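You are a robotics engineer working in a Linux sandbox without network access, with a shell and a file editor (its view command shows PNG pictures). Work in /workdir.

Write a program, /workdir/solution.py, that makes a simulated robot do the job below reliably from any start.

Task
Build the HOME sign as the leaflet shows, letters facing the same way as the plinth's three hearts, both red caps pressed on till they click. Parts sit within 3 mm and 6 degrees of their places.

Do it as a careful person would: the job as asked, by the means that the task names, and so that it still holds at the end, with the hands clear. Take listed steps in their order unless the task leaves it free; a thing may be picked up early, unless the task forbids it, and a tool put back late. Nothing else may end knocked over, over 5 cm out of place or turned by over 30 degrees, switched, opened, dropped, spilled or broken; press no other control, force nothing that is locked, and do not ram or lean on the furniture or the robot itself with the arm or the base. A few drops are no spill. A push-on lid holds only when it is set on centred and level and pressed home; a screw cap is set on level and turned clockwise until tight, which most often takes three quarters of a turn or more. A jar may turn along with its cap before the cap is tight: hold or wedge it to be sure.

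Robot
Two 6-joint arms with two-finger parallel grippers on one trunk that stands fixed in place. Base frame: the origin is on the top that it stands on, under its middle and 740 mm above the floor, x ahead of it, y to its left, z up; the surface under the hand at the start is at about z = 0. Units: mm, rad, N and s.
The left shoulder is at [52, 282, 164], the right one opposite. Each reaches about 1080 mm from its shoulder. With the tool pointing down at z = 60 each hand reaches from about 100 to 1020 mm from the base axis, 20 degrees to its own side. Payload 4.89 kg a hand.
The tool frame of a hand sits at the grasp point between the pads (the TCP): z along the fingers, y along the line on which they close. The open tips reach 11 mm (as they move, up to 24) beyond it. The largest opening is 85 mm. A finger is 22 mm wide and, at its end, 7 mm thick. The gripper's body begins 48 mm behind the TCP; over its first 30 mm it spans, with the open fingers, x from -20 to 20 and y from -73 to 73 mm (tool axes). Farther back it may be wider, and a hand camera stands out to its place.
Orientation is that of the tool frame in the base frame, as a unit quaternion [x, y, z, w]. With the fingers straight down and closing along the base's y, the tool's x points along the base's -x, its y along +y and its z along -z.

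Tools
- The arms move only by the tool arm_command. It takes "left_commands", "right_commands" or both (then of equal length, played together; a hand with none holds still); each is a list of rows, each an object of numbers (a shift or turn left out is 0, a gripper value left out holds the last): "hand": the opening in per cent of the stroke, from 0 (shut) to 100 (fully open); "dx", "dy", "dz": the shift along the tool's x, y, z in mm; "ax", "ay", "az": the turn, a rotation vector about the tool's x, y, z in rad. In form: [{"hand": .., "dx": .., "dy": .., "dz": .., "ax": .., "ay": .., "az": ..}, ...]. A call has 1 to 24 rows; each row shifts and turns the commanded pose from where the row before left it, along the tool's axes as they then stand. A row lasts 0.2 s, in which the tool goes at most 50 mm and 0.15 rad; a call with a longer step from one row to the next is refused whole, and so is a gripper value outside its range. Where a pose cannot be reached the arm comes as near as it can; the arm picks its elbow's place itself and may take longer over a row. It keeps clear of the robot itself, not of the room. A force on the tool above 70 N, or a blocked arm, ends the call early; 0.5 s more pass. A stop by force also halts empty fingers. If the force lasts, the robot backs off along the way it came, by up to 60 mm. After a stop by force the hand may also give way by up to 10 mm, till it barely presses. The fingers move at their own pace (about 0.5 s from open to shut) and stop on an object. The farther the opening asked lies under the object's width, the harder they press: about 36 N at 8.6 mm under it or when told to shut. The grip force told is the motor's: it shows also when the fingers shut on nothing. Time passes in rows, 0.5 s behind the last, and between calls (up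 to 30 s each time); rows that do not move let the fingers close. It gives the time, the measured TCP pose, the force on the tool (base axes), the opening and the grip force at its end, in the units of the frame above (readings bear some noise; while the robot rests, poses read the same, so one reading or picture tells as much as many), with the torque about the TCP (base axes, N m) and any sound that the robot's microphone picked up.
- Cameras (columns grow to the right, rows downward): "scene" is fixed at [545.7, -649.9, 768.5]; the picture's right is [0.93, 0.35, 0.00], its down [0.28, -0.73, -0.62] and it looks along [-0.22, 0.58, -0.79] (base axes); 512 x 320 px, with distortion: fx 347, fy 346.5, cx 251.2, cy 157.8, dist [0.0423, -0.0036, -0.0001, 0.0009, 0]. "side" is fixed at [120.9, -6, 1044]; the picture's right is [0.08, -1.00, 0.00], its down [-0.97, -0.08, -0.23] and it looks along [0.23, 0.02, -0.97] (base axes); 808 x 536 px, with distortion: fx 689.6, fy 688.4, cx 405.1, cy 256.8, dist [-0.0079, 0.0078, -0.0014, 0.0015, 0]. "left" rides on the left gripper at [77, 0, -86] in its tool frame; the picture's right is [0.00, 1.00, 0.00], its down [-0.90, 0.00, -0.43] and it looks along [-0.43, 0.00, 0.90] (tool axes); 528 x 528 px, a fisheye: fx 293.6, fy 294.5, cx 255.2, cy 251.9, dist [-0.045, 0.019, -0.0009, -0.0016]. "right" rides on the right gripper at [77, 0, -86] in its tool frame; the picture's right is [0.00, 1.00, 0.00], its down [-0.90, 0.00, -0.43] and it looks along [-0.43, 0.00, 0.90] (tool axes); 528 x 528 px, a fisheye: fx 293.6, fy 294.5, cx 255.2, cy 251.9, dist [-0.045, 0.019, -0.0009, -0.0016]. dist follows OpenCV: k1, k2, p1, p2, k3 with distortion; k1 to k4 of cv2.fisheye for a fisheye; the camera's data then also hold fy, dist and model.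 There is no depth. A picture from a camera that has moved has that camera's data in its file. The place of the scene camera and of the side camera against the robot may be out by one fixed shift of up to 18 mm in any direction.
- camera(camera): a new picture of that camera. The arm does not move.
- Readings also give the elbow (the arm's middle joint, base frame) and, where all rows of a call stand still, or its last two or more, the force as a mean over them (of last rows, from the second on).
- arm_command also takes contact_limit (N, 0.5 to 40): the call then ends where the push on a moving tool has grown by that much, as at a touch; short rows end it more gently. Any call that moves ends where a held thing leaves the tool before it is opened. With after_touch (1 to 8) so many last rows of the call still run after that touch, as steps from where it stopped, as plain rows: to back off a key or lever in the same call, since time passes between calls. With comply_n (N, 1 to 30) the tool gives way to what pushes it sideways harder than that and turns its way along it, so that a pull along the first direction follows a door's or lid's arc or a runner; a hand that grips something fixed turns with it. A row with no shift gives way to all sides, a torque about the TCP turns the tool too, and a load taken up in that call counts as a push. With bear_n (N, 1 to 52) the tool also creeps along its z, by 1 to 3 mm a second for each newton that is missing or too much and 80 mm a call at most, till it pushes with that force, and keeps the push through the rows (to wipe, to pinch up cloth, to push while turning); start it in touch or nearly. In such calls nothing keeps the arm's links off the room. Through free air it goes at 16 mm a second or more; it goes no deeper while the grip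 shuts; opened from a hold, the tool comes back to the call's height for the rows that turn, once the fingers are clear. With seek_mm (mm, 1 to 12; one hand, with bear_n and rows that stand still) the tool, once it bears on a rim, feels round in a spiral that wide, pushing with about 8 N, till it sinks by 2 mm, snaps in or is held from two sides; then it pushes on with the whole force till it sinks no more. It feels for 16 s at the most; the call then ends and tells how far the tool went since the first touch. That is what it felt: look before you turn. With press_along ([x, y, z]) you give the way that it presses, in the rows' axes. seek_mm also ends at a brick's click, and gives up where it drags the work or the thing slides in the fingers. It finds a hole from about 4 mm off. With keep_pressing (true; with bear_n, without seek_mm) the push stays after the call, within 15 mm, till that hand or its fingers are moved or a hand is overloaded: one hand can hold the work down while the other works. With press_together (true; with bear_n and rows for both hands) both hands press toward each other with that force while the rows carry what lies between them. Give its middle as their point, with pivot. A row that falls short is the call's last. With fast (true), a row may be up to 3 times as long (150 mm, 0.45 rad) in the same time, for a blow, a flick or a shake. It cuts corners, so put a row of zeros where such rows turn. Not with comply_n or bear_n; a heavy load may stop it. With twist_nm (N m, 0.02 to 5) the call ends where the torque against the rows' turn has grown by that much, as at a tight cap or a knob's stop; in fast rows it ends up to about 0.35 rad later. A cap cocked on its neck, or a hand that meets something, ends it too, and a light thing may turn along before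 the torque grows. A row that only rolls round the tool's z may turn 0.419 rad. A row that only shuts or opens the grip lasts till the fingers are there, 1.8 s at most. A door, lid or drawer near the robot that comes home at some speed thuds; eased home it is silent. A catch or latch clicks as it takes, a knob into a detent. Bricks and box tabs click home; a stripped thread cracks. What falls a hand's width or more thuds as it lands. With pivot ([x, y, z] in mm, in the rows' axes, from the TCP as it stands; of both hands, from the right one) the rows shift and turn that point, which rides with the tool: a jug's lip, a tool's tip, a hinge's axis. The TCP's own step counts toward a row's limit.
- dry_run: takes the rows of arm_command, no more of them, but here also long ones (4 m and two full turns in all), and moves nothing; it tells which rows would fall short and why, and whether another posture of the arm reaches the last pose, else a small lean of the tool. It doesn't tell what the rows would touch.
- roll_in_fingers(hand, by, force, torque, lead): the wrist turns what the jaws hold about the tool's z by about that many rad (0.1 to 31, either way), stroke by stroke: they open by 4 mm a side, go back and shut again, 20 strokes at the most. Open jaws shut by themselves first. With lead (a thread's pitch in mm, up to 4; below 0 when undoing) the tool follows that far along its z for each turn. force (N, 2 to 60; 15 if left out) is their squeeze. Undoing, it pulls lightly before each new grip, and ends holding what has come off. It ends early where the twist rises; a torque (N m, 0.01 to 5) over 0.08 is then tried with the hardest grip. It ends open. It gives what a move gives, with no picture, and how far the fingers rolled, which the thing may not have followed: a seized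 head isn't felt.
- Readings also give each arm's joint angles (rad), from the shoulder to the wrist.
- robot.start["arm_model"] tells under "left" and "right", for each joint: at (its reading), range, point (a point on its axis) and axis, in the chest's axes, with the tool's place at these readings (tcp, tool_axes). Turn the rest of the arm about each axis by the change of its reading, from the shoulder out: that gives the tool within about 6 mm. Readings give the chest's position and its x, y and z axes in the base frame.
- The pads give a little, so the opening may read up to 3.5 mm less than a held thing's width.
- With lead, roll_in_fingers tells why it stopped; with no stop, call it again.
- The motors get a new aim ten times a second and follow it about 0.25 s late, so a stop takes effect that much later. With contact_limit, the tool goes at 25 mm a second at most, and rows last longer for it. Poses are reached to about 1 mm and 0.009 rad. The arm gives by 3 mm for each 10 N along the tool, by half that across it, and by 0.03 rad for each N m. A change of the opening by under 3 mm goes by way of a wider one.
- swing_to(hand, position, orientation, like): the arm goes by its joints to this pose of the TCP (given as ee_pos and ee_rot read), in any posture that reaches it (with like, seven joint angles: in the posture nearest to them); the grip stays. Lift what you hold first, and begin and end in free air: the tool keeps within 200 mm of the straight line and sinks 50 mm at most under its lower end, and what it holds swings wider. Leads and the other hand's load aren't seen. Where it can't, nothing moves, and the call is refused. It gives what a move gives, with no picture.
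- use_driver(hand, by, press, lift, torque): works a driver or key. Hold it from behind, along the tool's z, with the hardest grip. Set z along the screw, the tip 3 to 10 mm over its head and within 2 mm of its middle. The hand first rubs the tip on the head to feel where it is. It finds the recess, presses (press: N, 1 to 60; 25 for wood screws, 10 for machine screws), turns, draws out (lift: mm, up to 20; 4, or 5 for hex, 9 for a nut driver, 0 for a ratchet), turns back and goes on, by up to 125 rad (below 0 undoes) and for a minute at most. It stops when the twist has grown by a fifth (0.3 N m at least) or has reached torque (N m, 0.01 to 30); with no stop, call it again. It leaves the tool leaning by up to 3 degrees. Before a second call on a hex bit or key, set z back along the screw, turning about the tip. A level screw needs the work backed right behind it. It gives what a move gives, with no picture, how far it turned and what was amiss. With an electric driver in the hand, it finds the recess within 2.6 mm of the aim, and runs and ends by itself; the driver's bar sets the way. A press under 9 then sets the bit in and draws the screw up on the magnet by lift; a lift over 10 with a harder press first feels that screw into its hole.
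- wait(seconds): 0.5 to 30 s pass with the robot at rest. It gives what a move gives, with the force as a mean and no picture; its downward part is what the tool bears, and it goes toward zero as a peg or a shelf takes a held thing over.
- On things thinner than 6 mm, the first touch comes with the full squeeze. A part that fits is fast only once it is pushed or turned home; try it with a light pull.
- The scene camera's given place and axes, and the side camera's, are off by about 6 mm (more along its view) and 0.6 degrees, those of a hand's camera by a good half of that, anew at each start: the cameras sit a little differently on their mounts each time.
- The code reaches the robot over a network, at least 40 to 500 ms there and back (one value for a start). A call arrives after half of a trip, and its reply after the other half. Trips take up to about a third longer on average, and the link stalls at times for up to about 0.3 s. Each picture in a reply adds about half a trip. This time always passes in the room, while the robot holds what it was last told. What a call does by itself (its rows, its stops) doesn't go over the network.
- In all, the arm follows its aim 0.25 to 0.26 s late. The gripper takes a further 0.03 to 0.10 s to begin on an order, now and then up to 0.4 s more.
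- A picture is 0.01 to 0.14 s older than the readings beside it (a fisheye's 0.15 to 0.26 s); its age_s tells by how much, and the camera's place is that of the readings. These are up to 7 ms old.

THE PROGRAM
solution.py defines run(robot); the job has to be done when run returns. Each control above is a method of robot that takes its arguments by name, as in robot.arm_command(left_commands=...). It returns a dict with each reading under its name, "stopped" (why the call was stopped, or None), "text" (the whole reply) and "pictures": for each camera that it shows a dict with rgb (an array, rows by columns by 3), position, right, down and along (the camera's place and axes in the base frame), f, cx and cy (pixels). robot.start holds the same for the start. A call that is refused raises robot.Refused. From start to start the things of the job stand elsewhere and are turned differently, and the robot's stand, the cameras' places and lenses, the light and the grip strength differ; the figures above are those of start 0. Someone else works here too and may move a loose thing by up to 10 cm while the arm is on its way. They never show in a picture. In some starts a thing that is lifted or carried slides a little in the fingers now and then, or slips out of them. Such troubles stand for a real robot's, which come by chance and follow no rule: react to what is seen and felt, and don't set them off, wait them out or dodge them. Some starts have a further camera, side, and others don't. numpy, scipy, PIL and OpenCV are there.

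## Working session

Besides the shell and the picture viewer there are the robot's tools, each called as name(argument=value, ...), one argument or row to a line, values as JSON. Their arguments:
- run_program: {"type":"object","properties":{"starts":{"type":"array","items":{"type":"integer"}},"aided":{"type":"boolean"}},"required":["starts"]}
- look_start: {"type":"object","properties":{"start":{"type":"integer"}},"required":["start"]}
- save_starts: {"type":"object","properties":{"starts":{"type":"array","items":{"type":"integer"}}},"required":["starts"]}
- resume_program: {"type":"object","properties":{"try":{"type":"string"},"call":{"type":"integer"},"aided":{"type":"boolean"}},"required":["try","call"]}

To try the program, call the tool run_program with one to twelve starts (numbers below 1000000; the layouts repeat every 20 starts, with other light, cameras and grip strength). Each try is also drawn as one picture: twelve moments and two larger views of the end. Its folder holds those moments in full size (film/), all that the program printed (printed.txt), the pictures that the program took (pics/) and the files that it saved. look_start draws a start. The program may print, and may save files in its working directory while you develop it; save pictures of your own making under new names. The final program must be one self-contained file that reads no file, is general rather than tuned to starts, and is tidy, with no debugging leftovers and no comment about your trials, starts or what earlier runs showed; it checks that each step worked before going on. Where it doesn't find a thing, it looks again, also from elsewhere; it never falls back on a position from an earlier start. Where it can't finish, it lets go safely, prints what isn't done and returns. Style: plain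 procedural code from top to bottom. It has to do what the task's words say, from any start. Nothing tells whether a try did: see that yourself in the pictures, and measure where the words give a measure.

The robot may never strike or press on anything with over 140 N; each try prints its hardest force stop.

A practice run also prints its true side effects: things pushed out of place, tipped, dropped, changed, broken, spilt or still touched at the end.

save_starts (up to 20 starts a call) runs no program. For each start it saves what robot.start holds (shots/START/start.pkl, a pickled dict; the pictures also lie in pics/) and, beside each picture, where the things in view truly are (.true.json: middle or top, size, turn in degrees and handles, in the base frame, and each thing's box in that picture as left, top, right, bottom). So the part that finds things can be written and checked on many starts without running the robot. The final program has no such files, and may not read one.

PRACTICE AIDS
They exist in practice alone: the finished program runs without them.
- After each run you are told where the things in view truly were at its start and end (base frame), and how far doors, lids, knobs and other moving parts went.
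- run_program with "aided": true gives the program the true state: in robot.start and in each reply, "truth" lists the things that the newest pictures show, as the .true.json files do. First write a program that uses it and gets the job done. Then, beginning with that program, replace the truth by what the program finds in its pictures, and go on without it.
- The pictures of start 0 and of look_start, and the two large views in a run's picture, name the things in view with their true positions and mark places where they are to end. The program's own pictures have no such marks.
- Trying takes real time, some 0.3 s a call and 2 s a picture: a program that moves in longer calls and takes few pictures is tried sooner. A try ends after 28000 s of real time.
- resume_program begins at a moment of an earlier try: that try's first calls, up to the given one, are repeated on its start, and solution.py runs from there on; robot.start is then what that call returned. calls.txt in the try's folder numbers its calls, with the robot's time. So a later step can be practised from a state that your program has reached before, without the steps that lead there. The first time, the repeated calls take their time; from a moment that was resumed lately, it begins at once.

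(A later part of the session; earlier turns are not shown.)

```bash
cd /workdir/w/src; cat p3_view.py p4_find.py
```

```text
# ---------------------------------------------------------------- pictures

def make_view(job, hand, picture):
    """A hand camera's picture, freed of its colour cast, with all that is needed to measure in it."""
    axes = np.column_stack([picture["right"], picture["down"], picture["along"]])
    rgb = cv2.GaussianBlur(np.asarray(picture["rgb"], np.float32), (0, 0), 0.6)
    if hand not in job.white:
        job.white[hand] = white_balance(rgb)
    lit = cv2.erode((cv2.blur(rgb.max(2), (5, 5)) > 12).astype(np.uint8), np.ones((9, 9), np.uint8))
    lit = cv2.fillConvexPoly(np.zeros_like(lit), cv2.convexHull(cv2.findNonZero(lit)), 1)
    lit = cv2.erode(lit, np.ones((7, 7), np.uint8), borderValue=0)
    rgb = rgb / job.white[hand]
    level = np.percentile(rgb[:rgb.shape[0] // 2, :, 1][lit[:rgb.shape[0] // 2] > 0], 65)
    rgb = rgb * np.float32(150 / level)
    return SimpleNamespace(hand=hand, given=pose(picture["position"], Rotation.from_matrix(axes).as_matrix()),
                           lens=picture, rgb=rgb, lit=lit, colours=colour_maps(rgb), greenness=greenness(rgb),
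                           fingers=finger_solids(tool_pose(job, hand), opening(job, hand)))


def white_balance(rgb):
    """The colour cast of a picture that shows mostly the grey table."""
    pixels = rgb[:rgb.shape[0] // 2:3, ::3].reshape(-1, 3)
    pixels = pixels[(pixels.min(1) > 40) & (pixels.max(1) < 245)]
    tint = np.log(pixels[:, [0, 2]] / pixels[:, [1]])
    tint = tint[(np.abs(tint[:, 0] - tint[:, 1]) < 0.4) & (np.abs(tint.sum(1)) < 0.5)]
    tint = tint[tint.sum(1) > np.percentile(tint.sum(1), 85) - 0.15]   # leaves out the green trays
    red, blue = np.exp(np.median(tint, axis=0))
    return np.array([red, 1, blue], np.float32)


def ramp(values, zero, one):
    return np.clip((values - zero) / (one - zero), 0, 1)


def greenness(rgb):
    logs = np.log(cv2.GaussianBlur(rgb, (0, 0), 0.8) + 8)
    return 60 * ramp(logs[..., [1]] - logs[..., [0, 2]], 0.01, 0.13)


def colour_maps(rgb):
    """For each colour of the kit, how much each pixel looks like it, from 0 to 1."""
    logs = np.log(cv2.GaussianBlur(rgb, (0, 0), 0.6) + 8)
    red, blue, light = logs[..., 0] - logs[..., 1], logs[..., 2] - logs[..., 1], logs.max(2) - np.float32(np.log(158))
    cool = cv2.GaussianBlur(blue - red, (0, 0), 1.0)   # the white block is a little bluer than the table
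    white = ramp(cool, 0.025, 0.05) * ramp(cool, 0.17, 0.12) * ramp(light, -0.65, -0.4) + ramp(light, 0.35, 0.45)
    return {"green": ramp(red, -0.03, -0.07) * ramp(blue, -0.02, -0.06),
            "brown": ramp(red, 0.04, 0.09) * ramp(blue, -0.01, -0.06) * ramp(red, 0.7, 0.5),
            "blue": ramp(red, -0.06, -0.12) * ramp(blue, 0.08, 0.14),
            "purple": ramp(red, -0.06, 0.0) * ramp(blue, 0.16, 0.26) * ramp(red - blue, 0.15, 0.0),
            "red": ramp(red, 0.45, 0.75),
            "black": ramp(light, -0.5, -0.75) * ramp(np.abs(red), 0.17, 0.1) * ramp(np.abs(blue - 0.06), 0.2, 0.13),
            "white": np.minimum(1, white * ramp(np.abs(red), 0.09, 0.06) + 0.6 * ramp(red, 0.45, 0.75))}   # with its heart


def camera_pose(job, view):
    return view.given @ job.mount[view.hand]


def distorted(lens, angle):
    return angle * np.polyval([*lens["dist"][3::-1], 1], angle * angle)


def project(lens, camera, points):
    """Pixels of points in a fisheye picture."""
    local = (points - camera[:3, 3]) @ camera[:3, :3]
    off_axis = np.maximum(np.hypot(local[..., 0], local[..., 1]), 1e-9)
    scale = distorted(lens, np.minimum(np.arctan2(off_axis, local[..., 2]), 1.5)) / off_axis
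    return local[..., :2] * scale[..., None] * (lens["f"], lens["fy"]) + (lens["cx"], lens["cy"])


def onto_plane(lens, camera, pixels, height):
    """Where the rays through these pixels meet a level plane."""
    flat = (pixels - (lens["cx"], lens["cy"])) / (lens["f"], lens["fy"])
    angles = np.linspace(0, 1.5, 200)
    angle = np.interp(np.linalg.norm(flat, axis=1), distorted(lens, angles), angles)
    rays = np.column_stack([unit(flat) * np.sin(angle)[:, None], np.cos(angle)]) @ camera[:3, :3].T
    return camera[:3, 3] + rays * ((height - camera[2, 3]) / np.minimum(rays[:, 2], -0.01))[:, None]


def sample(image, pixels, method=cv2.INTER_LINEAR):
    """The image's values at a table of pixels."""
    return cv2.remap(image, pixels.astype(np.float32), None, method)


def places(job):
    """The poses of all things whose place is known: lying about, seated on the plinth or held."""
    known = dict(job.things)
    if "plinth" in known:
        known.update({name: known["plinth"] @ T for name, T in job.seated.items()})
    if job.held:
        known[job.held] = tool_pose(job, job.hand) @ job.grip
    return known


def visible(job, view, points, name=None, grow=1.5):
    """Which points show in the picture: inside it, and not behind the fingers or a known thing other than name."""
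    camera = camera_pose(job, view)
    boxes = view.fingers + ROBOT_BODY
    for other, T in places(job).items():
        if other != name and kind_of(other) != "tray":
            boxes += solids(other, T)
    inside = sample(view.lit, project(view.lens, camera, points)[None], cv2.INTER_NEAREST)[0] > 0
    return inside & ~behind(camera[:3, 3], points, boxes, grow)


# ---------------------------------------------------------------- finding and measuring

# How far a thing may be from a guess, in x, y, z and in turns about them.
ON_TABLE = (20, 20, 0.05, 0.0002, 0.0002, 0.5)
UPRIGHT = (20, 20, 2, 0.01, 0.01, 0.5)
ANYHOW = (20, 20, 10, 0.3, 0.3, 0.5)
ROUGHLY = (20, 20, 6, 0.012, 0.012, 0.5)   # as seen by a camera that is not calibrated yet
IN_PLACE = (0.5, 0.5, 0.05, 0.0002, 0.0002, 0.005)
LEAST_COLOUR = {"plinth": 0.3, "tray": 0.4, "block": 0.15, "rail": 0.5, "cap": 0.5}


def edge_matches(job, view, name, T, reach):
    """Pairs the visible outline of a thing at T with the picture's edges that lie within reach pixels of it."""
    camera = camera_pose(job, view)
    points, ways, contour = outline(kind_of(name), apply(inverse(T), camera[:3, 3]))
    pixels = project(view.lens, camera, apply(T, points))
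    tangent = unit(project(view.lens, camera, apply(T, points + 0.5 * ways)) - pixels)
    normal = tangent[:, ::-1] * (1, -1)
    offsets = np.arange(-reach - 1, reach + 1.01, 0.25)
    across = pixels[:, None] + offsets[:, None] * normal[:, None]
    image = view.greenness if name in TRAYS else view.rgb   # a rim has many edges side by side, but only one of colour
    profile = sum(sample(image, across + s * tangent[:, None], cv2.INTER_CUBIC) for s in (-0.8, 0.8)) / 2
    slope = np.linalg.norm(profile[:, 4:] - profile[:, :-4], axis=2)
    before, here, after, offsets = slope[:, :-4], slope[:, 2:-2], slope[:, 4:], offsets[4:-4]
    peaks = (here >= slope[:, 1:-3]) & (here > slope[:, 3:-1]) & (here > 3)
    best = np.arange(len(points)), np.argmax(peaks * np.sqrt(here) * np.exp(-(offsets / reach) ** 2), axis=1)
    curve = np.minimum(before[best] - 2 * here[best] + after[best], -1e-6)
    offset = offsets[best[1]] + np.clip(0.25 * (before[best] - after[best]) / curve, -0.3, 0.3)
    seen = visible(job, view, apply(T, points), name)
    strength = seen * peaks[best] * ramp(here[best], 2, 8)
    inward = np.sign(((project(view.lens, camera, T[:3, 3]) - pixels) * normal).sum(1))[:, None] * normal
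    colour = sample(view.colours[COLOUR[name]], pixels[:, None] + [[2.5], [-2.5]] * inward[:, None])
    return SimpleNamespace(points=points, pixels=pixels, normal=normal, offset=offset, strength=strength, seen=seen,
                           contour=contour, colour=(colour[:, 0] - colour[:, 1])[seen & contour])


def nudged(T, by, axes):
    """A pose shifted and turned about its own origin, along the given axes."""
    return pose(T[:3, 3] + axes @ by[:3], pose(turn=axes @ by[3:])[:3, :3] @ T[:3, :3])


def fit(job, name, guess, views, spread, reaches=(5, 4, 3, 2, 2), axes=np.eye(3), calibrate=False):
    """The pose near the guess at which a thing's outline lies best on the pictures' edges.

    With calibrate, the place of the camera on its hand is corrected as well.
    """
    T, hand = guess, views[0].hand
    steps = np.diag([0.01] * 3 + [1e-4] * 3)
    for reach in reaches:
        slopes, offsets, strengths = [], [], []
        for view in views:
            match, camera = edge_matches(job, view, name, T, reach), camera_pose(job, view)
            trials = [(nudged(T, step, axes), camera) for step in steps]
            trials += [(T, camera @ pose(step[:3], step[3:])) for step in steps if calibrate]
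            moves = [project(view.lens, C, apply(P, match.points)) - match.pixels for P, C in trials]
            slopes.append((np.array(moves) * match.normal).sum(2).T / np.resize(steps.diagonal(), len(trials)))
            offsets.append(match.offset)
            strengths.append(match.strength)
        slopes, offsets, strengths = np.vstack(slopes), np.concatenate(offsets), np.concatenate(strengths)
        off = [*(T[:3, 3] - guess[:3, 3]) @ axes, *rotation_vector(T[:3, :3] @ guess[:3, :3].T) @ axes]
        allowed = np.array(spread, float)
        if calibrate:
            off += [*job.mount[hand][:3, 3], *rotation_vector(job.mount[hand][:3, :3])]
            allowed = np.append(allowed, [4] * 3 + [0.01] * 3)
        change = np.zeros(len(off))
        for _ in range(4):
            weights = 2 * strengths / (1 + ((offsets - slopes @ change) / (0.12 * reach ** 1.5)) ** 2) / reach
            prior = 1 / (allowed ** 2 + (off + change) ** 2 / 9)
            change = np.linalg.solve((slopes.T * weights) @ slopes + np.diag(prior), (slopes.T * weights) @ offsets - prior * off)
        T = nudged(T, change[:6], axes)
        if calibrate:
            job.mount[hand] = job.mount[hand] @ pose(change[6:9], change[9:])
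    return T


def evidence(job, name, T, view):
    """How much of a thing at T the picture would show, and how well its edges and colour are borne out, 0 to 1."""
    match = edge_matches(job, view, name, T, 2)
    borne_out = match.strength * ramp(np.abs(match.offset), 1.4, 0.5)
    return SimpleNamespace(shown=match.seen.mean(), edges=borne_out.sum() / max(match.seen.sum(), 10),
                           colour=match.colour.sum() / max(len(match.colour), 5),
                           hole=(name in CAPS) * borne_out[~match.contour].sum() / 16)


def merit(job, name, T, views):
    found = [evidence(job, name, T, view) for view in views]
    return np.average([e.edges + 0.5 * e.colour + 0.15 * e.hole for e in found], weights=[e.shown + 0.01 for e in found])


def levelled(T):
    ahead = max(T[:3, 0], T[:3, 1] * 0.5, key=lambda axis: np.hypot(axis[0], axis[1]))
    return pose(T[:3, 3], np.arctan2(ahead[1], ahead[0]) * Z)


def fit_any_tilt(job, name, guess, views):
    """Like fit, for a thing that may lean on something or have fallen over."""
    kind = kind_of(name)
    tilts = {"block": [0.35 * X, 0.35 * Y, -0.35 * X, -0.35 * Y],
             "rail": [a * X + b * Y for a in (-0.4, 0, 0.4, np.pi / 2) for b in (-0.12, 0, 0.12)],
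             "cap": [a * axis for a in (1.6, 2.3) for axis in circle(np.arange(8) * np.pi / 4)] + [np.pi * X]}.get(kind, [])
    flat = fit(job, name, levelled(guess), views, UPRIGHT, (7, 5, 3, 2, 2))
    starts = [guess, flat] + [flat @ pose(turn=tilt) for tilt in tilts]
    options = [fit(job, name, start, views, ANYHOW, (7, 5, 4, 3, 2, 2)) for start in starts]
    best = max(options, key=lambda T: merit(job, name, T, views))
    if merit(job, name, flat, views) > merit(job, name, best, views) - 0.03:
        best = flat
    if kind == "cap":   # it is round: keep its x axis level
        best = best @ pose(turn=-np.arctan2(best[2, 0], best[2, 1]) * Z)
    return best


def marking(name, points):
    """Where letter, hearts and holes make a thing's faces lighter (+1) or darker (-1)."""
    half, (pen, lines) = HALF[kind_of(name)], STROKES[name]
    flat, drawn = points[:, [0, 2]], np.zeros(len(points))
    for line in lines:
        for a, b in zip(np.array(line), np.array(line)[1:]):
            nearest = a + np.clip((flat - a) @ (b - a) / ((b - a) @ (b - a)), 0, 1)[:, None] * (b - a)
            drawn = np.maximum(drawn, ramp(np.linalg.norm(flat - nearest, axis=1), pen / 2 + 1.5, pen / 2 - 1.5))
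    drawn *= (points[:, 1] < 0.5 - half[1]) * (-1 if COLOUR[name] == "white" else 1)
    return drawn - (name in BLOCKS) * (np.abs(points[:, 2]) > half[2] - 0.5) * ramp(np.hypot(points[:, 0], points[:, 1]), 6, 3.5)


def read_faces(job, name, T, views):
    """The pose turned so that the letter, or the hearts, stand upright on its -y face; and how clear that is."""
    half = HALF[kind_of(name)]
    turns = Rotation.create_group("O" if name in BLOCKS else "C2").as_matrix()
    costs = np.array([4.0 * (T[2, :3] @ turn[:, 2] < 0.7) for turn in turns])
    if name == "plinth":   # where its hearts are hidden, it faces about as it did before
        costs += [10 * (job.heading @ T[:3, :3] @ turn[:, 0] < -0.7) for turn in turns]
    for view, axis, sign in itertools.product(views, range(3) if name in BLOCKS else [1], (-1, 1)):
        camera = camera_pose(job, view)
        steps = [[sign * half[i]] if i == axis else np.arange(4 - min(half[i], 44), min(half[i], 44) - 3, 2) for i in range(3)]
        points = np.array(list(itertools.product(*steps)))
        facing = sign * unit(camera[:3, 3] - apply(T, points.mean(0))) @ T[:3, axis]
        points = points[visible(job, view, apply(T, points), name)]
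        if facing < 0.25 or len(points) < 150:
            continue
        shade = np.log(sample(view.rgb, project(view.lens, camera, apply(T, points))[None])[0].min(1) + 15)
        shade = np.clip(shade - shade.mean(), -0.4, 0.4)
        costs += [4 * (facing - 0.15) * len(points) * np.var(shade - 0.5 * marking(name, points @ turn)) for turn in turns]
    best = turns[np.argmin(costs)]
    alike = [best] + [best @ np.diag([-1, 1, -1])] * (name == "H block")
    others = [cost for cost, turn in zip(costs, turns) if not any(np.allclose(turn, same) for same in alike)]
    return T @ pose(turn=best), min(others) - costs.min()


def colour_scores(job, view, name, image, spots):
    """For rows of x, y, z and yaw: how well the thing's top is filled with its colour, and its surroundings aren't."""
    half, camera = HALF[kind_of(name)], camera_pose(job, view)
    normals = np.repeat([X, Y, -X, -Y], 5, axis=0)
    border = (normals + np.cross(Z, normals) * np.tile(np.linspace(-0.8, 0.8, 5), 4)[:, None]) * half
    if kind_of(name) == "cap":
        border, half = unit(border) * half, half * (1, 1, 0.2)
    cos, sin = np.cos(spots[:, 3:]), np.sin(spots[:, 3:])

    def placed(points):
        x, y, z = np.moveaxis(points, -1, 0)
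        return spots[:, None, :3] + np.stack([cos * x - sin * y, sin * x + cos * y, z + 0 * cos], axis=-1)

    facing = ((camera[:3, 3] - placed(border)) * (placed(normals) - spots[:, None, :3])).sum(2) > 0
    inner = placed(np.vstack([border - 3 * normals, 0.5 * border[1::2]]) + half[2] * Z)
    outer = placed(border + 4 * normals + np.where(facing, -half[2], half[2])[..., None] * Z)
    inner, outer = (sample(image, project(view.lens, camera, points)).mean(1) for points in (inner, outer))
    return (inner[:, 0] / (inner[:, 1] + 0.05) - outer[:, 0] / (outer[:, 1] + 0.05)) * np.minimum(inner[:, 1], outer[:, 1]) ** 0.3


def colour_search(job, view, name, height):
    """The likeliest upright pose of a thing with its middle at this height, from its colour alone, or None."""
    kind, camera, colour = kind_of(name), camera_pose(job, view), view.colours[COLOUR[name]]
    rows, columns = np.mgrid[2:colour.shape[0]:4, 2:colour.shape[1]:4]
    pixels = np.column_stack([columns.ravel(), rows.ravel()])
    points = onto_plane(view.lens, camera, pixels, height)
    free = np.linalg.norm(points - camera[:3, 3], axis=1) < 1.9 * (camera[2, 3] - height)
    for other in TRAYS if kind == "tray" else ():
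        if other in job.things:
            free &= ~behind(camera[:3, 3], points, [(job.things[other], HALF[kind])], 15)
    seeds = free & (colour[rows, columns].ravel() > 0.5)
    if seeds.sum() < 5 or visible(job, view, points[seeds], name, 3).sum() < 5:
        return None
    free &= visible(job, view, points, name, 3)
    known = cv2.resize(free.reshape(rows.shape).astype(np.float32), colour.shape[::-1]) * view.lit
    image = np.dstack([colour * known, known])
    step = max(3, HALF[kind][1] / 6)
    cells = np.unique(np.round(onto_plane(view.lens, camera, pixels[seeds & free], height + HALF[kind][2] / 2)[:, :2] / step), axis=0)
    yaws = {"cap": [0], "block": np.arange(6) * np.pi / 12}.get(kind, np.arange(24) * np.pi / 24)
    random = np.random.default_rng(0)
    spots = random.permutation([(*(cell * step), height, yaw) for cell in random.permutation(cells)[:1000] for yaw in yaws])[:6000]
    for scale in (1.5, 1, 0.5, 0.25):
        best = spots[np.argsort(-colour_scores(job, view, name, image, spots))[:20]]
        spots = np.vstack([best, np.repeat(best, 25, axis=0) + scale * random.normal(size=(25 * len(best), 4)) * (step, step, 0, 0.07)])
    scores = colour_scores(job, view, name, image, spots)
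    x, y, z, yaw = spots[np.argmax(scores)]
    return pose((x, y, z), yaw * Z) if scores.max() > 0.35 else None


def contrast(job, views, points, across):
    """How clearly the pictures show an edge through each point, 0 to 1, with the given step leading across it."""
    total, count = np.zeros(points.shape[:2]), np.zeros(points.shape[:2])
    for view in views:
        camera = camera_pose(job, view)
        first, second = (sample(view.rgb, project(view.lens, camera, points + s * across)) for s in (-1, 1))
        seen = sample(view.lit, project(view.lens, camera, points), cv2.INTER_NEAREST) > 0
        seen &= np.minimum(first.max(2), second.max(2)) > 70
        total += seen * ramp(np.linalg.norm(first - second, axis=2), 4, 25)
        count += seen
    return total / (count + 0.3)


def find_leaflet(job, views):
    """The pose of the leaflet's foot, from its lower edge and its two sides, or None."""
    xs, ys = np.arange(300, 800, 2.0), np.arange(-700, 700, 10.0)
    feet = []
    for yaw in np.radians(np.arange(-8, 8.1, 1)):
        grid = apply(pose(turn=yaw * Z), xs[:, None, None] * X + ys[:, None] * Y)
        lines = cv2.blur(contrast(job, views, grid, 2 * X), (int(LEAFLET_WIDTH / 10), 1), borderType=cv2.BORDER_CONSTANT)
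        feet += [(line.max(), x, yaw, line) for x, line in zip(xs, lines)]
    fine, half = np.arange(-700, 700, 2.0), int(LEAFLET_WIDTH / 4)
    best, found = 0.5, None
    for _, x, yaw, line in sorted(feet, key=lambda foot: -foot[0])[:40]:
        foot = pose(turn=yaw * Z) @ pose(x * X)
        grid = apply(foot @ pose(turn=-LEAFLET_SLOPE * Y), fine[:, None, None] * Y + np.arange(5, 200, 10)[:, None] * X)
        sides = contrast(job, views, grid, 2 * Y).mean(1)
        scores = (np.interp(fine, ys, line)[half:-half] + sides[:-2 * half] + sides[2 * half:]) / 3
        if scores.max() > best:
            best, found = scores.max(), foot @ pose(fine[half + np.argmax(scores)] * Y)
    return found


def work_area(job):
    """The lowest and highest x and y to which the arms may go: near the robot and the kit, where no wall can be."""
    low, high = extent(ROBOT_BODY[:1] + [(T, HALF["tray"]) for name, T in job.things.items() if name in TRAYS])
    return np.array([-350, min(low[1] - 220, -560)]), np.array([900, max(high[1] + 220, 560)])


def plausible(job, view, name, T):
    """Whether a thing that seems to be at T is in the work area, rests on something and is not a patch of another."""
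    low, high = work_area(job)
    own, known = solids(name, T)[:1], places(job)
    others = [b for other, P in known.items() if other != name for b in solids(other, P)]
    underside, eye = extent(own)[0][2], camera_pose(job, view)[:3, 3]
    alike = {"cap": ("heart block", *CAPS), "rail": ("plinth",)}.get(kind_of(name), ())
    doubles = [solids(other, known[other])[0] for other in alike if other != name and other in known]
    if doubles and behind(eye, [T[:3, 3] + 45 * unit(T[:3, 3] - eye)], doubles, 2)[0]:
        return False
    in_area = name in TRAYS or np.all(T[:2, 3] > low + 60) and np.all(T[:2, 3] < high - 60)
    return in_area and underside > -12 and (underside < 20 or gaps(own, others).min() < 5)


def confirmed(job, view, name, T):
    found = evidence(job, name, T, view)
    return found.shown > 0.5 and found.edges > (0.5 if name in TRAYS else 0.62) and found.colour > LEAST_COLOUR[kind_of(name)]


def search(job, view, name):
    """The pose of a thing anywhere in the picture, on the table or on top of the sign, or None."""
    spread = UPRIGHT if name in PARTS else ON_TABLE if name in TRAYS or view.hand in job.calibrated else ROUGHLY
    for rise in (0, 32, 76) if name in PARTS and name not in job.things else (0,):
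        guess = colour_search(job, view, name, REST_HEIGHT[kind_of(name)] + rise)
        if guess is not None:
            T = fit(job, name, guess, [view], spread, (5, 4, 3, 2, 2) if name in PARTS else (8, 6, 4, 3, 2, 2))
            if name in PARTS and evidence(job, name, T, view).edges < 0.7:
                T = fit_any_tilt(job, name, T, [view])
            if confirmed(job, view, name, T) and plausible(job, view, name, T):
                return T
    return None


def still_there(job, view, name):
    """Whether the picture bears out a known thing's place, corrected if need be; forgets a thing that is clearly gone."""
    old = job.things[name]
    before = evidence(job, name, old, view)
    if before.shown > 0.3 and before.edges > 0.65 and name not in TRAYS:
        return True
    T = fit(job, name, old, [view], UPRIGHT if name in PARTS else ON_TABLE, (9, 6, 4, 3, 2, 2))
    if confirmed(job, view, name, T):
        job.things[name] = T
        return True
    if before.shown > 0.8 and before.edges < 0.4 and before.colour < 0.1:
        del job.things[name]
        job.studied.discard(name)
        return False
    return name in TRAYS or before.colour > 0.3


def take_stock(job, view):
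    """Brings the known places up to date. A camera that is not calibrated yet only looks for the large things."""
    exact = view.hand in job.calibrated
    for name in (*TRAYS, "plinth", *PARTS * exact):
        if name == job.held or name in job.seated:
            continue
        if name in job.things and (still_there(job, view, name) if exact else name in TRAYS):
            continue
        T = search(job, view, name)
        if T is not None and (name not in job.things or apart(T, job.things[name])[0] < 150):
            job.things[name] = T
            job.studied.discard(name)
```

```bash
cd /workdir/w/src; cat p5_plan.py; cat ../tracing.py ../drops.py ../res.py
```

```text
# ---------------------------------------------------------------- finding ways

CARRY_HEIGHT = 134.0   # clears the sign, even with a load that has slid down in the fingers
LOOKOUTS = [(345, 150, 300, 0), (370, 400, 280, 0), (300, 0, 230, 1.57), (300, 0, 230, -1.57), (400, 560, 230, 0),
            (300, 200, 230, 3.0), (420, 380, 200, 1.57), (420, 380, 200, -1.57), (180, 130, 200, 0), (560, 420, 230, 0)]


def obstacles(job, but=None):
    """Boxes of the table, of what lies beyond the work area, and of all known things but the held and the named one."""
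    low, high = work_area(job)
    boxes = [box(pose(), (-2000, -2000, -100), (2000, 2000, 0)), box(pose(), (-2000, -2000, 0), (2000, low[1], 2000)),
             box(pose(), (-2000, high[1], 0), (2000, 2000, 2000))]
    return boxes + [b for name, T in places(job).items() if name not in (job.held, but) for b in solids(name, T)]


def load_solids(job, hand, T):
    return solids(job.held, T @ job.grip) if job.held and hand == job.hand else []


def room(job, hand, T, width, around, load=()):
    """The least room that fingers, hand, load and arm leave round them with the tool at T; very low if out of reach."""
    q = joints(job.arm, hand, T, 0.03)
    if q is None:
        return -1000.0
    boxes = hand_solids(T, width) + list(load)
    fingers = gaps(boxes, around + ROBOT_BODY).min(1)
    fingers[7:10] -= 3
    return min(fingers.min(), gaps(arm_solids(job.arm, hand, q), around).min() - 3)


def routes(job, hand, A, B, width):
    """Chains of poses from A to B, up, across and down, that keep clear of all known things."""
    around = obstacles(job)

    def clear(poses, margin):
        return all(room(job, hand, T, width, around, load_solids(job, hand, T)) > margin for T in poses)

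    def raised(T, height):
        underside = extent(finger_solids(T, width) + load_solids(job, hand, T))[0][2]
        return shifted(T, max(0, height - underside) * Z)

    if not clear([B, shifted(B, 20 * Z)], 1):
        return
    for margin, height, straight in itertools.product((7, 2), CARRY_HEIGHT + np.array([0, 50, 120, 200]), (True, False)):
        over_a, over_b = raised(A, height), raised(B, height)
        across = [over_a] + sweep(job.arm, hand, over_a, over_b, straight)
        if clear([between(over_b, B, s) for s in (0, 0.3, 0.6)], 1) and clear(eased(across, 45)[3:-1], margin):
            yield across + [B]


def way_to(job, hand, target, onward=()):
    """A safe way for the hand to a pose, from which the arm can also go on to the onward poses; or None."""
    use_hand(job, hand)
    start = tool_pose(job, hand)
    for poses in itertools.islice(routes(job, hand, start, target, opening(job, hand)), 4):
        verdict = rehearse(job, hand, eased([start, *poses, *onward], 45))
        if "short" not in verdict:
            return poses
        if "no clear posture" in verdict:
            break
    return None


def try_going(job, hand, target, onward=()):
    poses = way_to(job, hand, target, onward)
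    if poses:
        follow(job, hand, poses)
    return bool(poses)


def go(job, hand, target):
    """Takes the hand to a pose, if need be by way of a place in free air."""
    stops = (stop for stop in lookouts(hand) if any(routes(job, hand, stop, target, opening(job, hand))))
    for detours_left in (2, 1, 0):
        if try_going(job, hand, target):
            return
        if not (detours_left and any(try_going(job, hand, stop) for stop in stops)):
            raise Trouble(f"the {hand} hand has no free way to {target[:3, 3].round()}")


def lookouts(hand):
    return [pointing_down((x, y * SIDE[hand], z), yaw * SIDE[hand]) for x, y, z, yaw in LOOKOUTS]


def ready_pose(hand):
    return lookouts(hand)[0]


def park(job, hand):
    target = parking_pose(job.arm, hand)
    if apart(tool_pose(job, hand), target)[0] > 20:
        go(job, hand, ready_pose(hand))
        follow(job, hand, [target])


def use_hand(job, hand):
    """Makes this the working hand; the other one gets out of its way."""
    if hand != job.hand:
        if job.hand:
            park(job, job.hand)
        job.hand = hand
        follow(job, hand, [ready_pose(hand)])


def awkwardness(job, hand, point):
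    """Grows as a point lies nearer to the arm's base, or farther from it, than is easy."""
    radius = np.linalg.norm((point * (1, SIDE[hand], 1) - job.arm.base)[:2])
    return max(0, 330 - radius) / 200 + max(0, radius - 600) / 400


def reach_cost(job, hand, point):
    """Favours the hand that is at work already, and places in the middle of its range."""
    return 0.15 * (hand != job.hand) + awkwardness(job, hand, point)


def viewpoints(job, name, hands, earlier, aside):
    """Hands and poses from which a thing shows well, best first: from other sides than in the earlier views.

    The camera should look past the thing by about the angle aside.
    """
    T, kind = places(job)[name], kind_of(name)
    distance, slant = {"plinth": (250, 0.62), "rail": (215, 0.4), "block": (185, 0.68), "cap": (160, 0.6)}[kind]
    seen_from = [(unit((v.given[:3, 3] - T[:3, 3]) * (1, 1, 0)), v.given[:3, 0]) for v in earlier]
    options = []
    for hand, azimuth, twist, lean, far in itertools.product(hands, np.arange(16) * np.pi / 8, (0, -0.7, 0.7, -1.1, 1.1),
                                                             (0, 0.25, -0.3), (1, 1.3, 1.8)):
        side = np.array([-np.cos(azimuth), -np.sin(azimuth), 0])
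        tool = pointing_down((0, 0, 0), azimuth + twist, lean)
        tool[:3, 3] = T[:3, 3] + far * distance * (np.sin(slant) * side + np.cos(slant) * Z) - apply(tool, CAMERA_MOUNT[:3, 3])
        novelty = min([np.linalg.norm(side - s) + np.linalg.norm(tool[:3, 1] - y) for s, y in seen_from], default=0)
        turn = np.linalg.norm(tool[:3, 1] - tool_pose(job, hand)[:3, 1])
        cost = (1.5 if aside else 0.6) * abs(twist - aside) + abs(lean) + far - 0.5 * min(novelty, 3.3) + 0.1 * turn
        if novelty > 0.5 or not earlier:
            options.append((cost + 2 * reach_cost(job, hand, T[:3, 3]), hand, tool))
    options.sort(key=lambda option: option[0])
    around, fallback = obstacles(job), []
    for _, hand, tool in options:
        width = opening(job, hand)
        if room(job, hand, tool, width, around, load_solids(job, hand, tool)) > 15:
            view = SimpleNamespace(**{**vars(job.views[hand]), "given": tool @ CAMERA_MOUNT,
                                      "fingers": finger_solids(tool, width) + load_solids(job, hand, tool)})
            shown = visible(job, view, apply(T, outline(kind, apply(inverse(T), view.given[:3, 3]))[0]), name, 3).mean()
            if shown > 0.85 - 0.04 * len(job.seated) * (name == "plinth"):
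                yield hand, tool
            else:
                fallback.append((shown, hand, tool))
    yield from (option[1:] for option in sorted(fallback, key=lambda option: -option[0]))


# ---------------------------------------------------------------- choosing a grip

DEPTHS = {"block": (7, 1, -5, -11), "rail": (4.2, 2.5, 0.5), "cap": (8.3, 6, 4, 2)}   # of the fingertips, past the middle
SLIDES = {"block": (0, -9, 9), "rail": (0, -15, 15, -30, 30, -48, 48), "cap": (0, -4, 4)}   # of the fingers, sideways
GAPS = ((8, 4), (5, 3), (4, 1.5), (3, 0))   # between a finger and the thing, and to spare beside the finger
ASLANT = {"block": 0.42, "rail": 1.2}   # tangent of a tilt from which the thing settles flat
CAP_TILTS = (0.46, 0.64, 1.55)   # at which a cap may be let go: to settle upright, or at least on its side
MOST_LEAN = 1.0
AXES = np.array([X, -X, Y, -Y, Z, -Z])


def turns_to_make(name, T):
    """Which of a thing's own directions should point up when it is put down, the best first.

    One that has fallen over is put down aslant, so that it settles on a better face; failing that, as it lies.
    """
    up = T[2, :3]
    resting = AXES[np.argmax(AXES @ up)]
    if resting[2] > 0 or resting[2] < 0 and name == "rail":
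        return [resting]
    if name in CAPS:
        sides = [unit(up * (1, 1, 0))] if up[2] > -0.97 else AXES[:4]
        return [np.cos(a) * Z + np.sin(a) * side for a in CAP_TILTS if a < np.arccos(up[2]) - 0.15 for side in sides] + [up]
    better = AXES[:4] if resting[2] < 0 else AXES[4:] if name == "rail" else [Z]
    return [unit(axis + ASLANT[kind_of(name)] * resting) for axis in better] + [resting]


def closing_lines(name, T):
    """The lines, in its own frame, along which a thing can be gripped, and what speaks against each."""
    if name not in CAPS:
        return [(line, 0) for line in (AXES[2:] if name == "rail" else AXES)]
    ring = circle(np.arange(24) * np.pi / 12)
    skew = ring @ T[:3, :3] if T[2, 2] < 0.7 else []   # a fallen cap can at least be moved by its dome and rim
    return [(line, 0) for line in (*ring, Z, -Z)] + [(line, 1) for line in skew]


def leaves_room(job, hand, tool, width, gap, spare, around):
    """Whether the hand can come down round a thing, with so much to spare, and shut."""
    around, wide = [(T, half + (spare, spare, 0)) for T, half in around], width + 2 * gap
    return all(room(job, hand, T, w, around) > 1 for T, w in ((tool, wide), (tool, width), (tool @ pose(-45 * Z), wide)))


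def grip_styles(job, name, T, up, most):
    """The hands, closing lines and leans for a thing at T, with their costs.

    The hand leans by at most so much once the thing's direction up points up.
    """
    kind = kind_of(name)
    shape = CAP_SURFACE if kind == "cap" else AXES * HALF[kind]
    leans = np.radians([0, *(s * a for a in (8, 16, 24, 32, 40, 48) for s in (-1, 1))][:9 if kind == "rail" else None])
    for hand, (line, cost), lean in itertools.product(HANDS, closing_lines(name, T), leans):
        across, width = T[:3, :3] @ line, np.ptp(shape @ line)
        down = unit(across * across[2] - Z)
        middle = T[:3, 3] + ((shape @ line).max() - width / 2) * across
        square = pose(middle, np.column_stack([np.cross(across, down), across, down]))
        fingers = np.cos(lean) * down + np.sin(lean) * square[:3, 0]
        final_lean = np.arccos(np.clip(-fingers @ T[:3, :3] @ up, -1, 1))
        if abs(across[2]) > 0.6 or final_lean > most:
            continue
        cost += reach_cost(job, hand, middle - 200 * fingers) + 1.5 * max(abs(lean), final_lean) + abs(across[2])
        cost += 0.04 * np.linalg.norm(across - tool_pose(job, hand)[:3, 1])
        rolls = [0] + [roll * np.sign(across[2]) for roll in (0.12, 0.24) if roll < abs(across[2]) + 0.03]
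        for roll, slide in itertools.product(rolls, SLIDES[kind]):
            yield SimpleNamespace(cost=cost + abs(roll) + 0.8 * abs(slide) / SLIDES[kind][-1], hand=hand, square=square,
                                  width=width, lean=lean, roll=roll, slide=slide)


def grip_options(job, name, T, up, most):
    """The grips on a thing at T for which there is room, best first."""
    kind, around, styles = kind_of(name), obstacles(job, name), list(grip_styles(job, name, T, up, most))

    @functools.cache
    def plan(index, rank, tightness):
        style, depth, (gap, spare) = styles[index], DEPTHS[kind][rank], GAPS[tightness]
        centred = style.square @ pose(style.slide * (kind == "rail") * X)
        offset = pose(turn=style.lean * Y) @ pose((style.slide * (kind != "rail"), 0, depth - finger_reach(style.width)))
        tool = centred @ pose(turn=style.roll * X) @ offset
        if not leaves_room(job, style.hand, tool, style.width, gap, spare, around):
            return None
        return SimpleNamespace(hand=style.hand, tool=tool, grip=inverse(centred @ offset) @ T, width=style.width,
                               gap=gap, depth=depth, up=up)

    variants = itertools.product(range(len(styles)), range(len(DEPTHS[kind])), range(len(GAPS)))
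    for index, rank, tightness in sorted(variants, key=lambda v: styles[v[0]].cost + 0.25 * v[1] + 0.2 * v[2]):
        if plan(index, -1, -1) and plan(index, rank, tightness):   # the shallowest, tightest variant rules out most
            yield plan(index, rank, tightness)


def can_set_down(job, hand, goal, grip, width, around):
    """Whether the hand has room to bring a thing, held so, down to the goal and to let go."""
    tool = goal @ inverse(grip)
    return -tool[2, 2] > np.cos(MOST_LEAN + 0.1) and all(room(job, hand, T, w, around) > 0.8 for T, w in (
        (tool, width), (tool, width + 8), (tool @ pose(-30 * Z), width + 8), (shifted(tool, 75 * Z), width)))


def free_seats(job, name):
    taken = [T[:3, 3] for T in job.seated.values()]
    return [T for T in seats(name) if not any(np.allclose(T[:3, 3], spot, atol=8) for spot in taken)]


def usable_seats(job, hand, name, grip, width, tool):
    """The seats on the plinth for which the hand has room with this grip, those with the least turning first."""
    around, plinth = obstacles(job, name), job.things["plinth"]
    for seat in sorted(free_seats(job, name), key=lambda seat: apart(plinth @ seat @ inverse(grip), tool)[1]):
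        if can_set_down(job, hand, plinth @ seat, grip, width, around):
            yield plinth @ seat


def first_reachable(job, hand, goals, grip):
    """The first of some goals for a thing, held so, to which the arm has a way; or None.

    A loaded hand that finds none goes to the free space on its own side, and tries from there.
    """
    goals = list(itertools.islice(goals, 4))
    for _ in range(2):
        for goal in goals:
            tool = goal @ inverse(grip)
            if way_to(job, hand, shifted(tool, 95 * Z), [tool]):
                return goal
        if not (goals and job.held and try_going(job, hand, ready_pose(hand))):
            break
    return None


def free_spots(job, hand, name, T, up):
    """Poses within a hand's easy reach and with room all round, the nearest first.

    In each, a thing that is now at T stands with its direction up pointing up.
    """
    around, turned = obstacles(job, name) + ROBOT_BODY, Rotation.align_vectors([Z], [up])[0].as_matrix()
    low, high = extent(solids(name, pose(turn=turned)))
    cells = [np.array([x, y, floor]) for x in range(200, 600, 40) for y in range(-560, 561, 40) for floor in (0, TRAY_FLOOR)]
    cells = [cell for cell in cells if awkwardness(job, hand, cell) < 0.3 and np.linalg.norm((cell - T[:3, 3])[:2]) > 30]
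    cells.sort(key=lambda cell: np.linalg.norm(cell - T[:3, 3] * (1, 1, 0)))
    for cell, yaw in itertools.product(cells, np.arange(8) * np.pi / 4):
        frame = pose(cell - low[2] * Z, yaw * Z)
        if gaps([box(frame, low + (-28, -28, 1), high + (28, 28, 0))], around).min() > 0:
            yield frame @ pose(turn=turned)


def good_spots(job, hand, name, T, up):
    """Some free spots from which the thing can also be taken on."""
    spots = free_spots(job, hand, name, T, up)
    if name not in CAPS and np.abs(up).max() == 1 and up[2] <= 0:
        spots = (spot for spot in spots if any(grip_options(job, name, spot, turns_to_make(name, spot)[0], MOST_LEAN)))
    return list(itertools.islice(spots, 64))


def usable_spots(job, hand, name, grip, width, spots):
    """The spots at which the hand has room to put the thing down."""
    around = obstacles(job, name)
    return (spot for spot in spots if can_set_down(job, hand, spot, grip, width, around))


# ---- development tracing
import pickle, time, traceback, functools
np.set_printoptions(suppress=True, linewidth=250, precision=2)
_D = SimpleNamespace(log=None, depth=0, job=None, shots=[], truth={}, calls=0, t0=time.time())
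_NAMES={'sign plinth':'plinth','black letter block':'H block','white letter block':'heart block','blue letter block':'M block','purple letter block':'E block','sign rail':'rail'}
def _log(*a):
    print('  '*_D.depth+' '.join(str(x) for x in a), file=_D.log, flush=True)
def _s(x):
    if isinstance(x,np.ndarray) and x.shape==(4,4):
        return 'T(%.1f %.1f %.1f|y%.1f t%.1f)'%(*x[:3,3],np.degrees(np.arctan2(x[1,0],x[0,0])),np.degrees(np.arccos(min(1,abs(x[2,2])))))
    if isinstance(x,SimpleNamespace):
        if hasattr(x,'rgb'): return 'view%d'%x.n
        if hasattr(x,'gap'): return 'plan(%s %s w%.0f gap%d grip%s)'%(x.hand,_s(x.tool),x.width,x.gap,x.grip[:3,3])
        return '' if hasattr(x,'robot') else str({k:round(float(v),2) for k,v in vars(x).items()})
    if isinstance(x,(list,tuple)): return '['+','.join(_s(y) for y in x[:6])+']'
    if isinstance(x,(float,np.floating)): return '%.2f'%x
    return str(x)
def _wrap(name,after=None,quiet=False):
    f=globals()[name]
    @functools.wraps(f)
    def g(*a,**k):
        if a and hasattr(a[0],'robot'): _D.job=a[0]
        if not quiet: name=='survey' and not set(a[1])&set(missing(a[0])) or _log('>',name,*[_s(x) for x in a],k or '','@%d'%_D.calls)
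        _D.depth+=1
        try: r=f(*a,**k)
        except Trouble as e:
            if not hasattr(e,'logged'): _log('!! TROUBLE',e); e.logged=1
            raise
        finally: _D.depth-=1
        if after: after(r,*a,**k)
        return r
    globals()[name]=g
def _err(name,T):
    c=[t for t in _D.truth.values() if _NAMES.get(t['name'])==name or ('cap' in name and 'cap' in t['name'])]
    if not c: return ''
    t=min(c,key=lambda t:np.linalg.norm(T[:3,3]-t['centre']))
    return 'err %s yaw %.1f (true tilt %s)'%(T[:3,3]-t['centre']+(31*Z if name=='plinth' else 0),(np.degrees(np.arctan2(T[1,0],T[0,0]))-t['yaw']+180)%360-180,t['tilt'])
class _Robot:
    def __init__(s,r): s.r=r; s.start=r.start; s.Refused=r.Refused
    def __getattr__(s,n):
        def f(**k):
            r=getattr(s.r,n)(**k); _D.calls+=1
            for t in (r.get('truth') or []) if n=='camera' else []:
                _D.truth[t['name']+(str(sum(x['name']==t['name'] for x in r['truth'][:r['truth'].index(t)])) if 'cap' in t['name'] else '')]=t
            if n=='dry_run' and 'short' in r['text']: _log('   dry:',r['text'][:200].replace('\n',' '))
            if n=='arm_command':
                h='left' if 'left_commands' in k else 'right'; o={a:b for a,b in k.items() if 'commands' not in a and 'along' not in a and b!=12}
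                snd=[l for l in r['text'].split('\n') if not l.startswith(('left','right','chest','time','stopped in','truth','head pan')) and l.strip()]
                if o or r['stopped'] or snd or 'hand' in k[h+'_commands'][0]:
                    _log('   cmd',h,len(k[h+'_commands']),o,'stop:',(r['stopped'] or '').replace('the force on the tool changed by as much as was asked','TOUCH').split('; the comm')[0],'pos',np.array(r[h+'_ee_pos']),'F',np.array(r[h+'_contact_force']),'w',r[h+'_grip_width'],'t',r['time_s'],*snd)
            return r
        return f
def _after_picture(v,job,hand):
    v.n=len(_D.shots); _D.shots.append(dict(h=hand,pic=v.lens,T=tool_pose(job,hand),w=opening(job,hand),things=dict(job.things),seated=dict(job.seated),held=job.held,grip=job.grip,mount=dict(job.mount),white=dict(job.white),truth=list(_D.truth.values())))
    _log(' picture',v.n,hand,_s(tool_pose(job,hand)))
_take_stock=take_stock
def take_stock(job,view):
    old=dict(job.things); _take_stock(job,view)
    for n in sorted(set(old)|set(job.things)):
        if n not in job.things: _log('  stock: LOST',n,_s(old[n]))
        elif n not in old or apart(old[n],job.things[n])[0]>6: _log('  stock:',n,'from '+_s(old[n]) if n in old else 'new',_s(job.things[n]),_err(n,job.things[n]))
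_settle=settle
def settle(job,hand,target,*a):
    n=_D.calls; e0=tool_pose(job,hand)[:3,3]-target[:3,3]; _settle(job,hand,target,*a); T=tool_pose(job,hand)
    _log(' settle',*a,'calls',_D.calls-n,'from',e0,'to',T[:3,3]-target[:3,3],'mrad',1000*rotation_vector(T[:3,:3]@target[:3,:3].T))
for _n in ('first_look','survey','fetch','pick','put_down','insert','line_up','let_go','recover','park','check_seat','press_cap'):
    if _n in globals(): _wrap(_n)
_wrap('picture',_after_picture,True)
_wrap('calibrate',lambda r,job,h:_log(' mount',job.mount[h][:3,3],1000*rotation_vector(job.mount[h][:3,:3]),[round(float(evidence(job,'plinth',job.things['plinth'],v).edges),2) for v in r]))
_wrap('study',lambda r,job,n,*a:_log(' studied',n,_s(job.things[n]),_err(n,job.things[n]),[round(float(evidence(job,n,job.things[n],v).edges),2) for v in r]))
_wrap('read_faces',lambda r,*a:_log(' faces',_s(r)),True)
_wrap('measure_grip',lambda r,job,v:_log(' grip',job.grip[:3,3],'tilt(y) %.1f'%np.degrees(np.arcsin(job.grip[0,2])),_s(evidence(job,job.held,places(job)[job.held],v)),'plinth',_s(job.things.get('plinth')),_s(evidence(job,'plinth',job.things['plinth'],v))),True)
_wrap('height_over',lambda r,*a:_log(' height over %.2f'%r),True)
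_run=run
def attempt(step,job,*a):
    try: step(job,*a); return True
    except Trouble as e:
        if not hasattr(e,'logged'): _log('!! TROUBLE',e)
        return False
def run(robot):
    _D.log=open('log.txt','w')
    try: _run(_Robot(robot))
    except Exception:
        _log(traceback.format_exc()); raise
    finally:
        _log('END calls',_D.calls,'pictures',len(_D.shots),'real %.0f s'%(time.time()-_D.t0),'robot t',_D.job.reading['time_s']); [pickle.dump(_D.shots[i:i+35],open('shots%02d.pkl'%(i//35),'wb')) for i in range(0,len(_D.shots),35)]


# ---- development only: lets parts fall on purpose, to practise picking them up again
_dropped=set(); _insert=insert
def insert(job,goal):
    name=job.held
    if name not in _dropped and name in DROP:
        _dropped.add(name); T=tool_pose(job,job.hand); rng=np.random.default_rng(int(abs(T[0,3])*100))
        B=shifted(goal,(CARRY_HEIGHT+HALF[kind_of(name)][2]-goal[2,3])*Z)@inverse(job.grip)
        f=float(np.clip(rng.uniform(-0.1,1.15),0,1))
        turn=rng.uniform(0.05,0.45)*rng.choice([-1,1])*(X if name=='rail' or rng.random()<0.4 else Y)
        try_going(job,job.hand,shifted(between(T,B,f),12*Z)@pose(turn=turn))
        _log('!! TEST DROP',name,'f %.2f'%f,_s(places(job)[name]))
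        set_opening(job,job.hand,85); job.held=None
        raise Trouble('test drop')
    _insert(job,goal)
import sys,glob,re
for d in sorted(glob.glob('/workdir/runs/%s_start*'%sys.argv[1])):
    L=open(d+'/log.txt').read().split('\n')
    print(d.split('/')[-1],[l for l in L if 'END' in l][-1:], 'seeks',sum('seek_mm' in l for l in L),'put_downs',sum('> put_down' in l for l in L),'dry',sum('dry:' in l for l in L),'snaps',sum('snap' in l for l in L))
    for i,l in enumerate(L):
        if ('TROUBLE' in l and 'test drop' not in l) or 'Error' in l or 'TEST DROP' in l: print('    %d:'%(i+1),l.strip()[:230])
```

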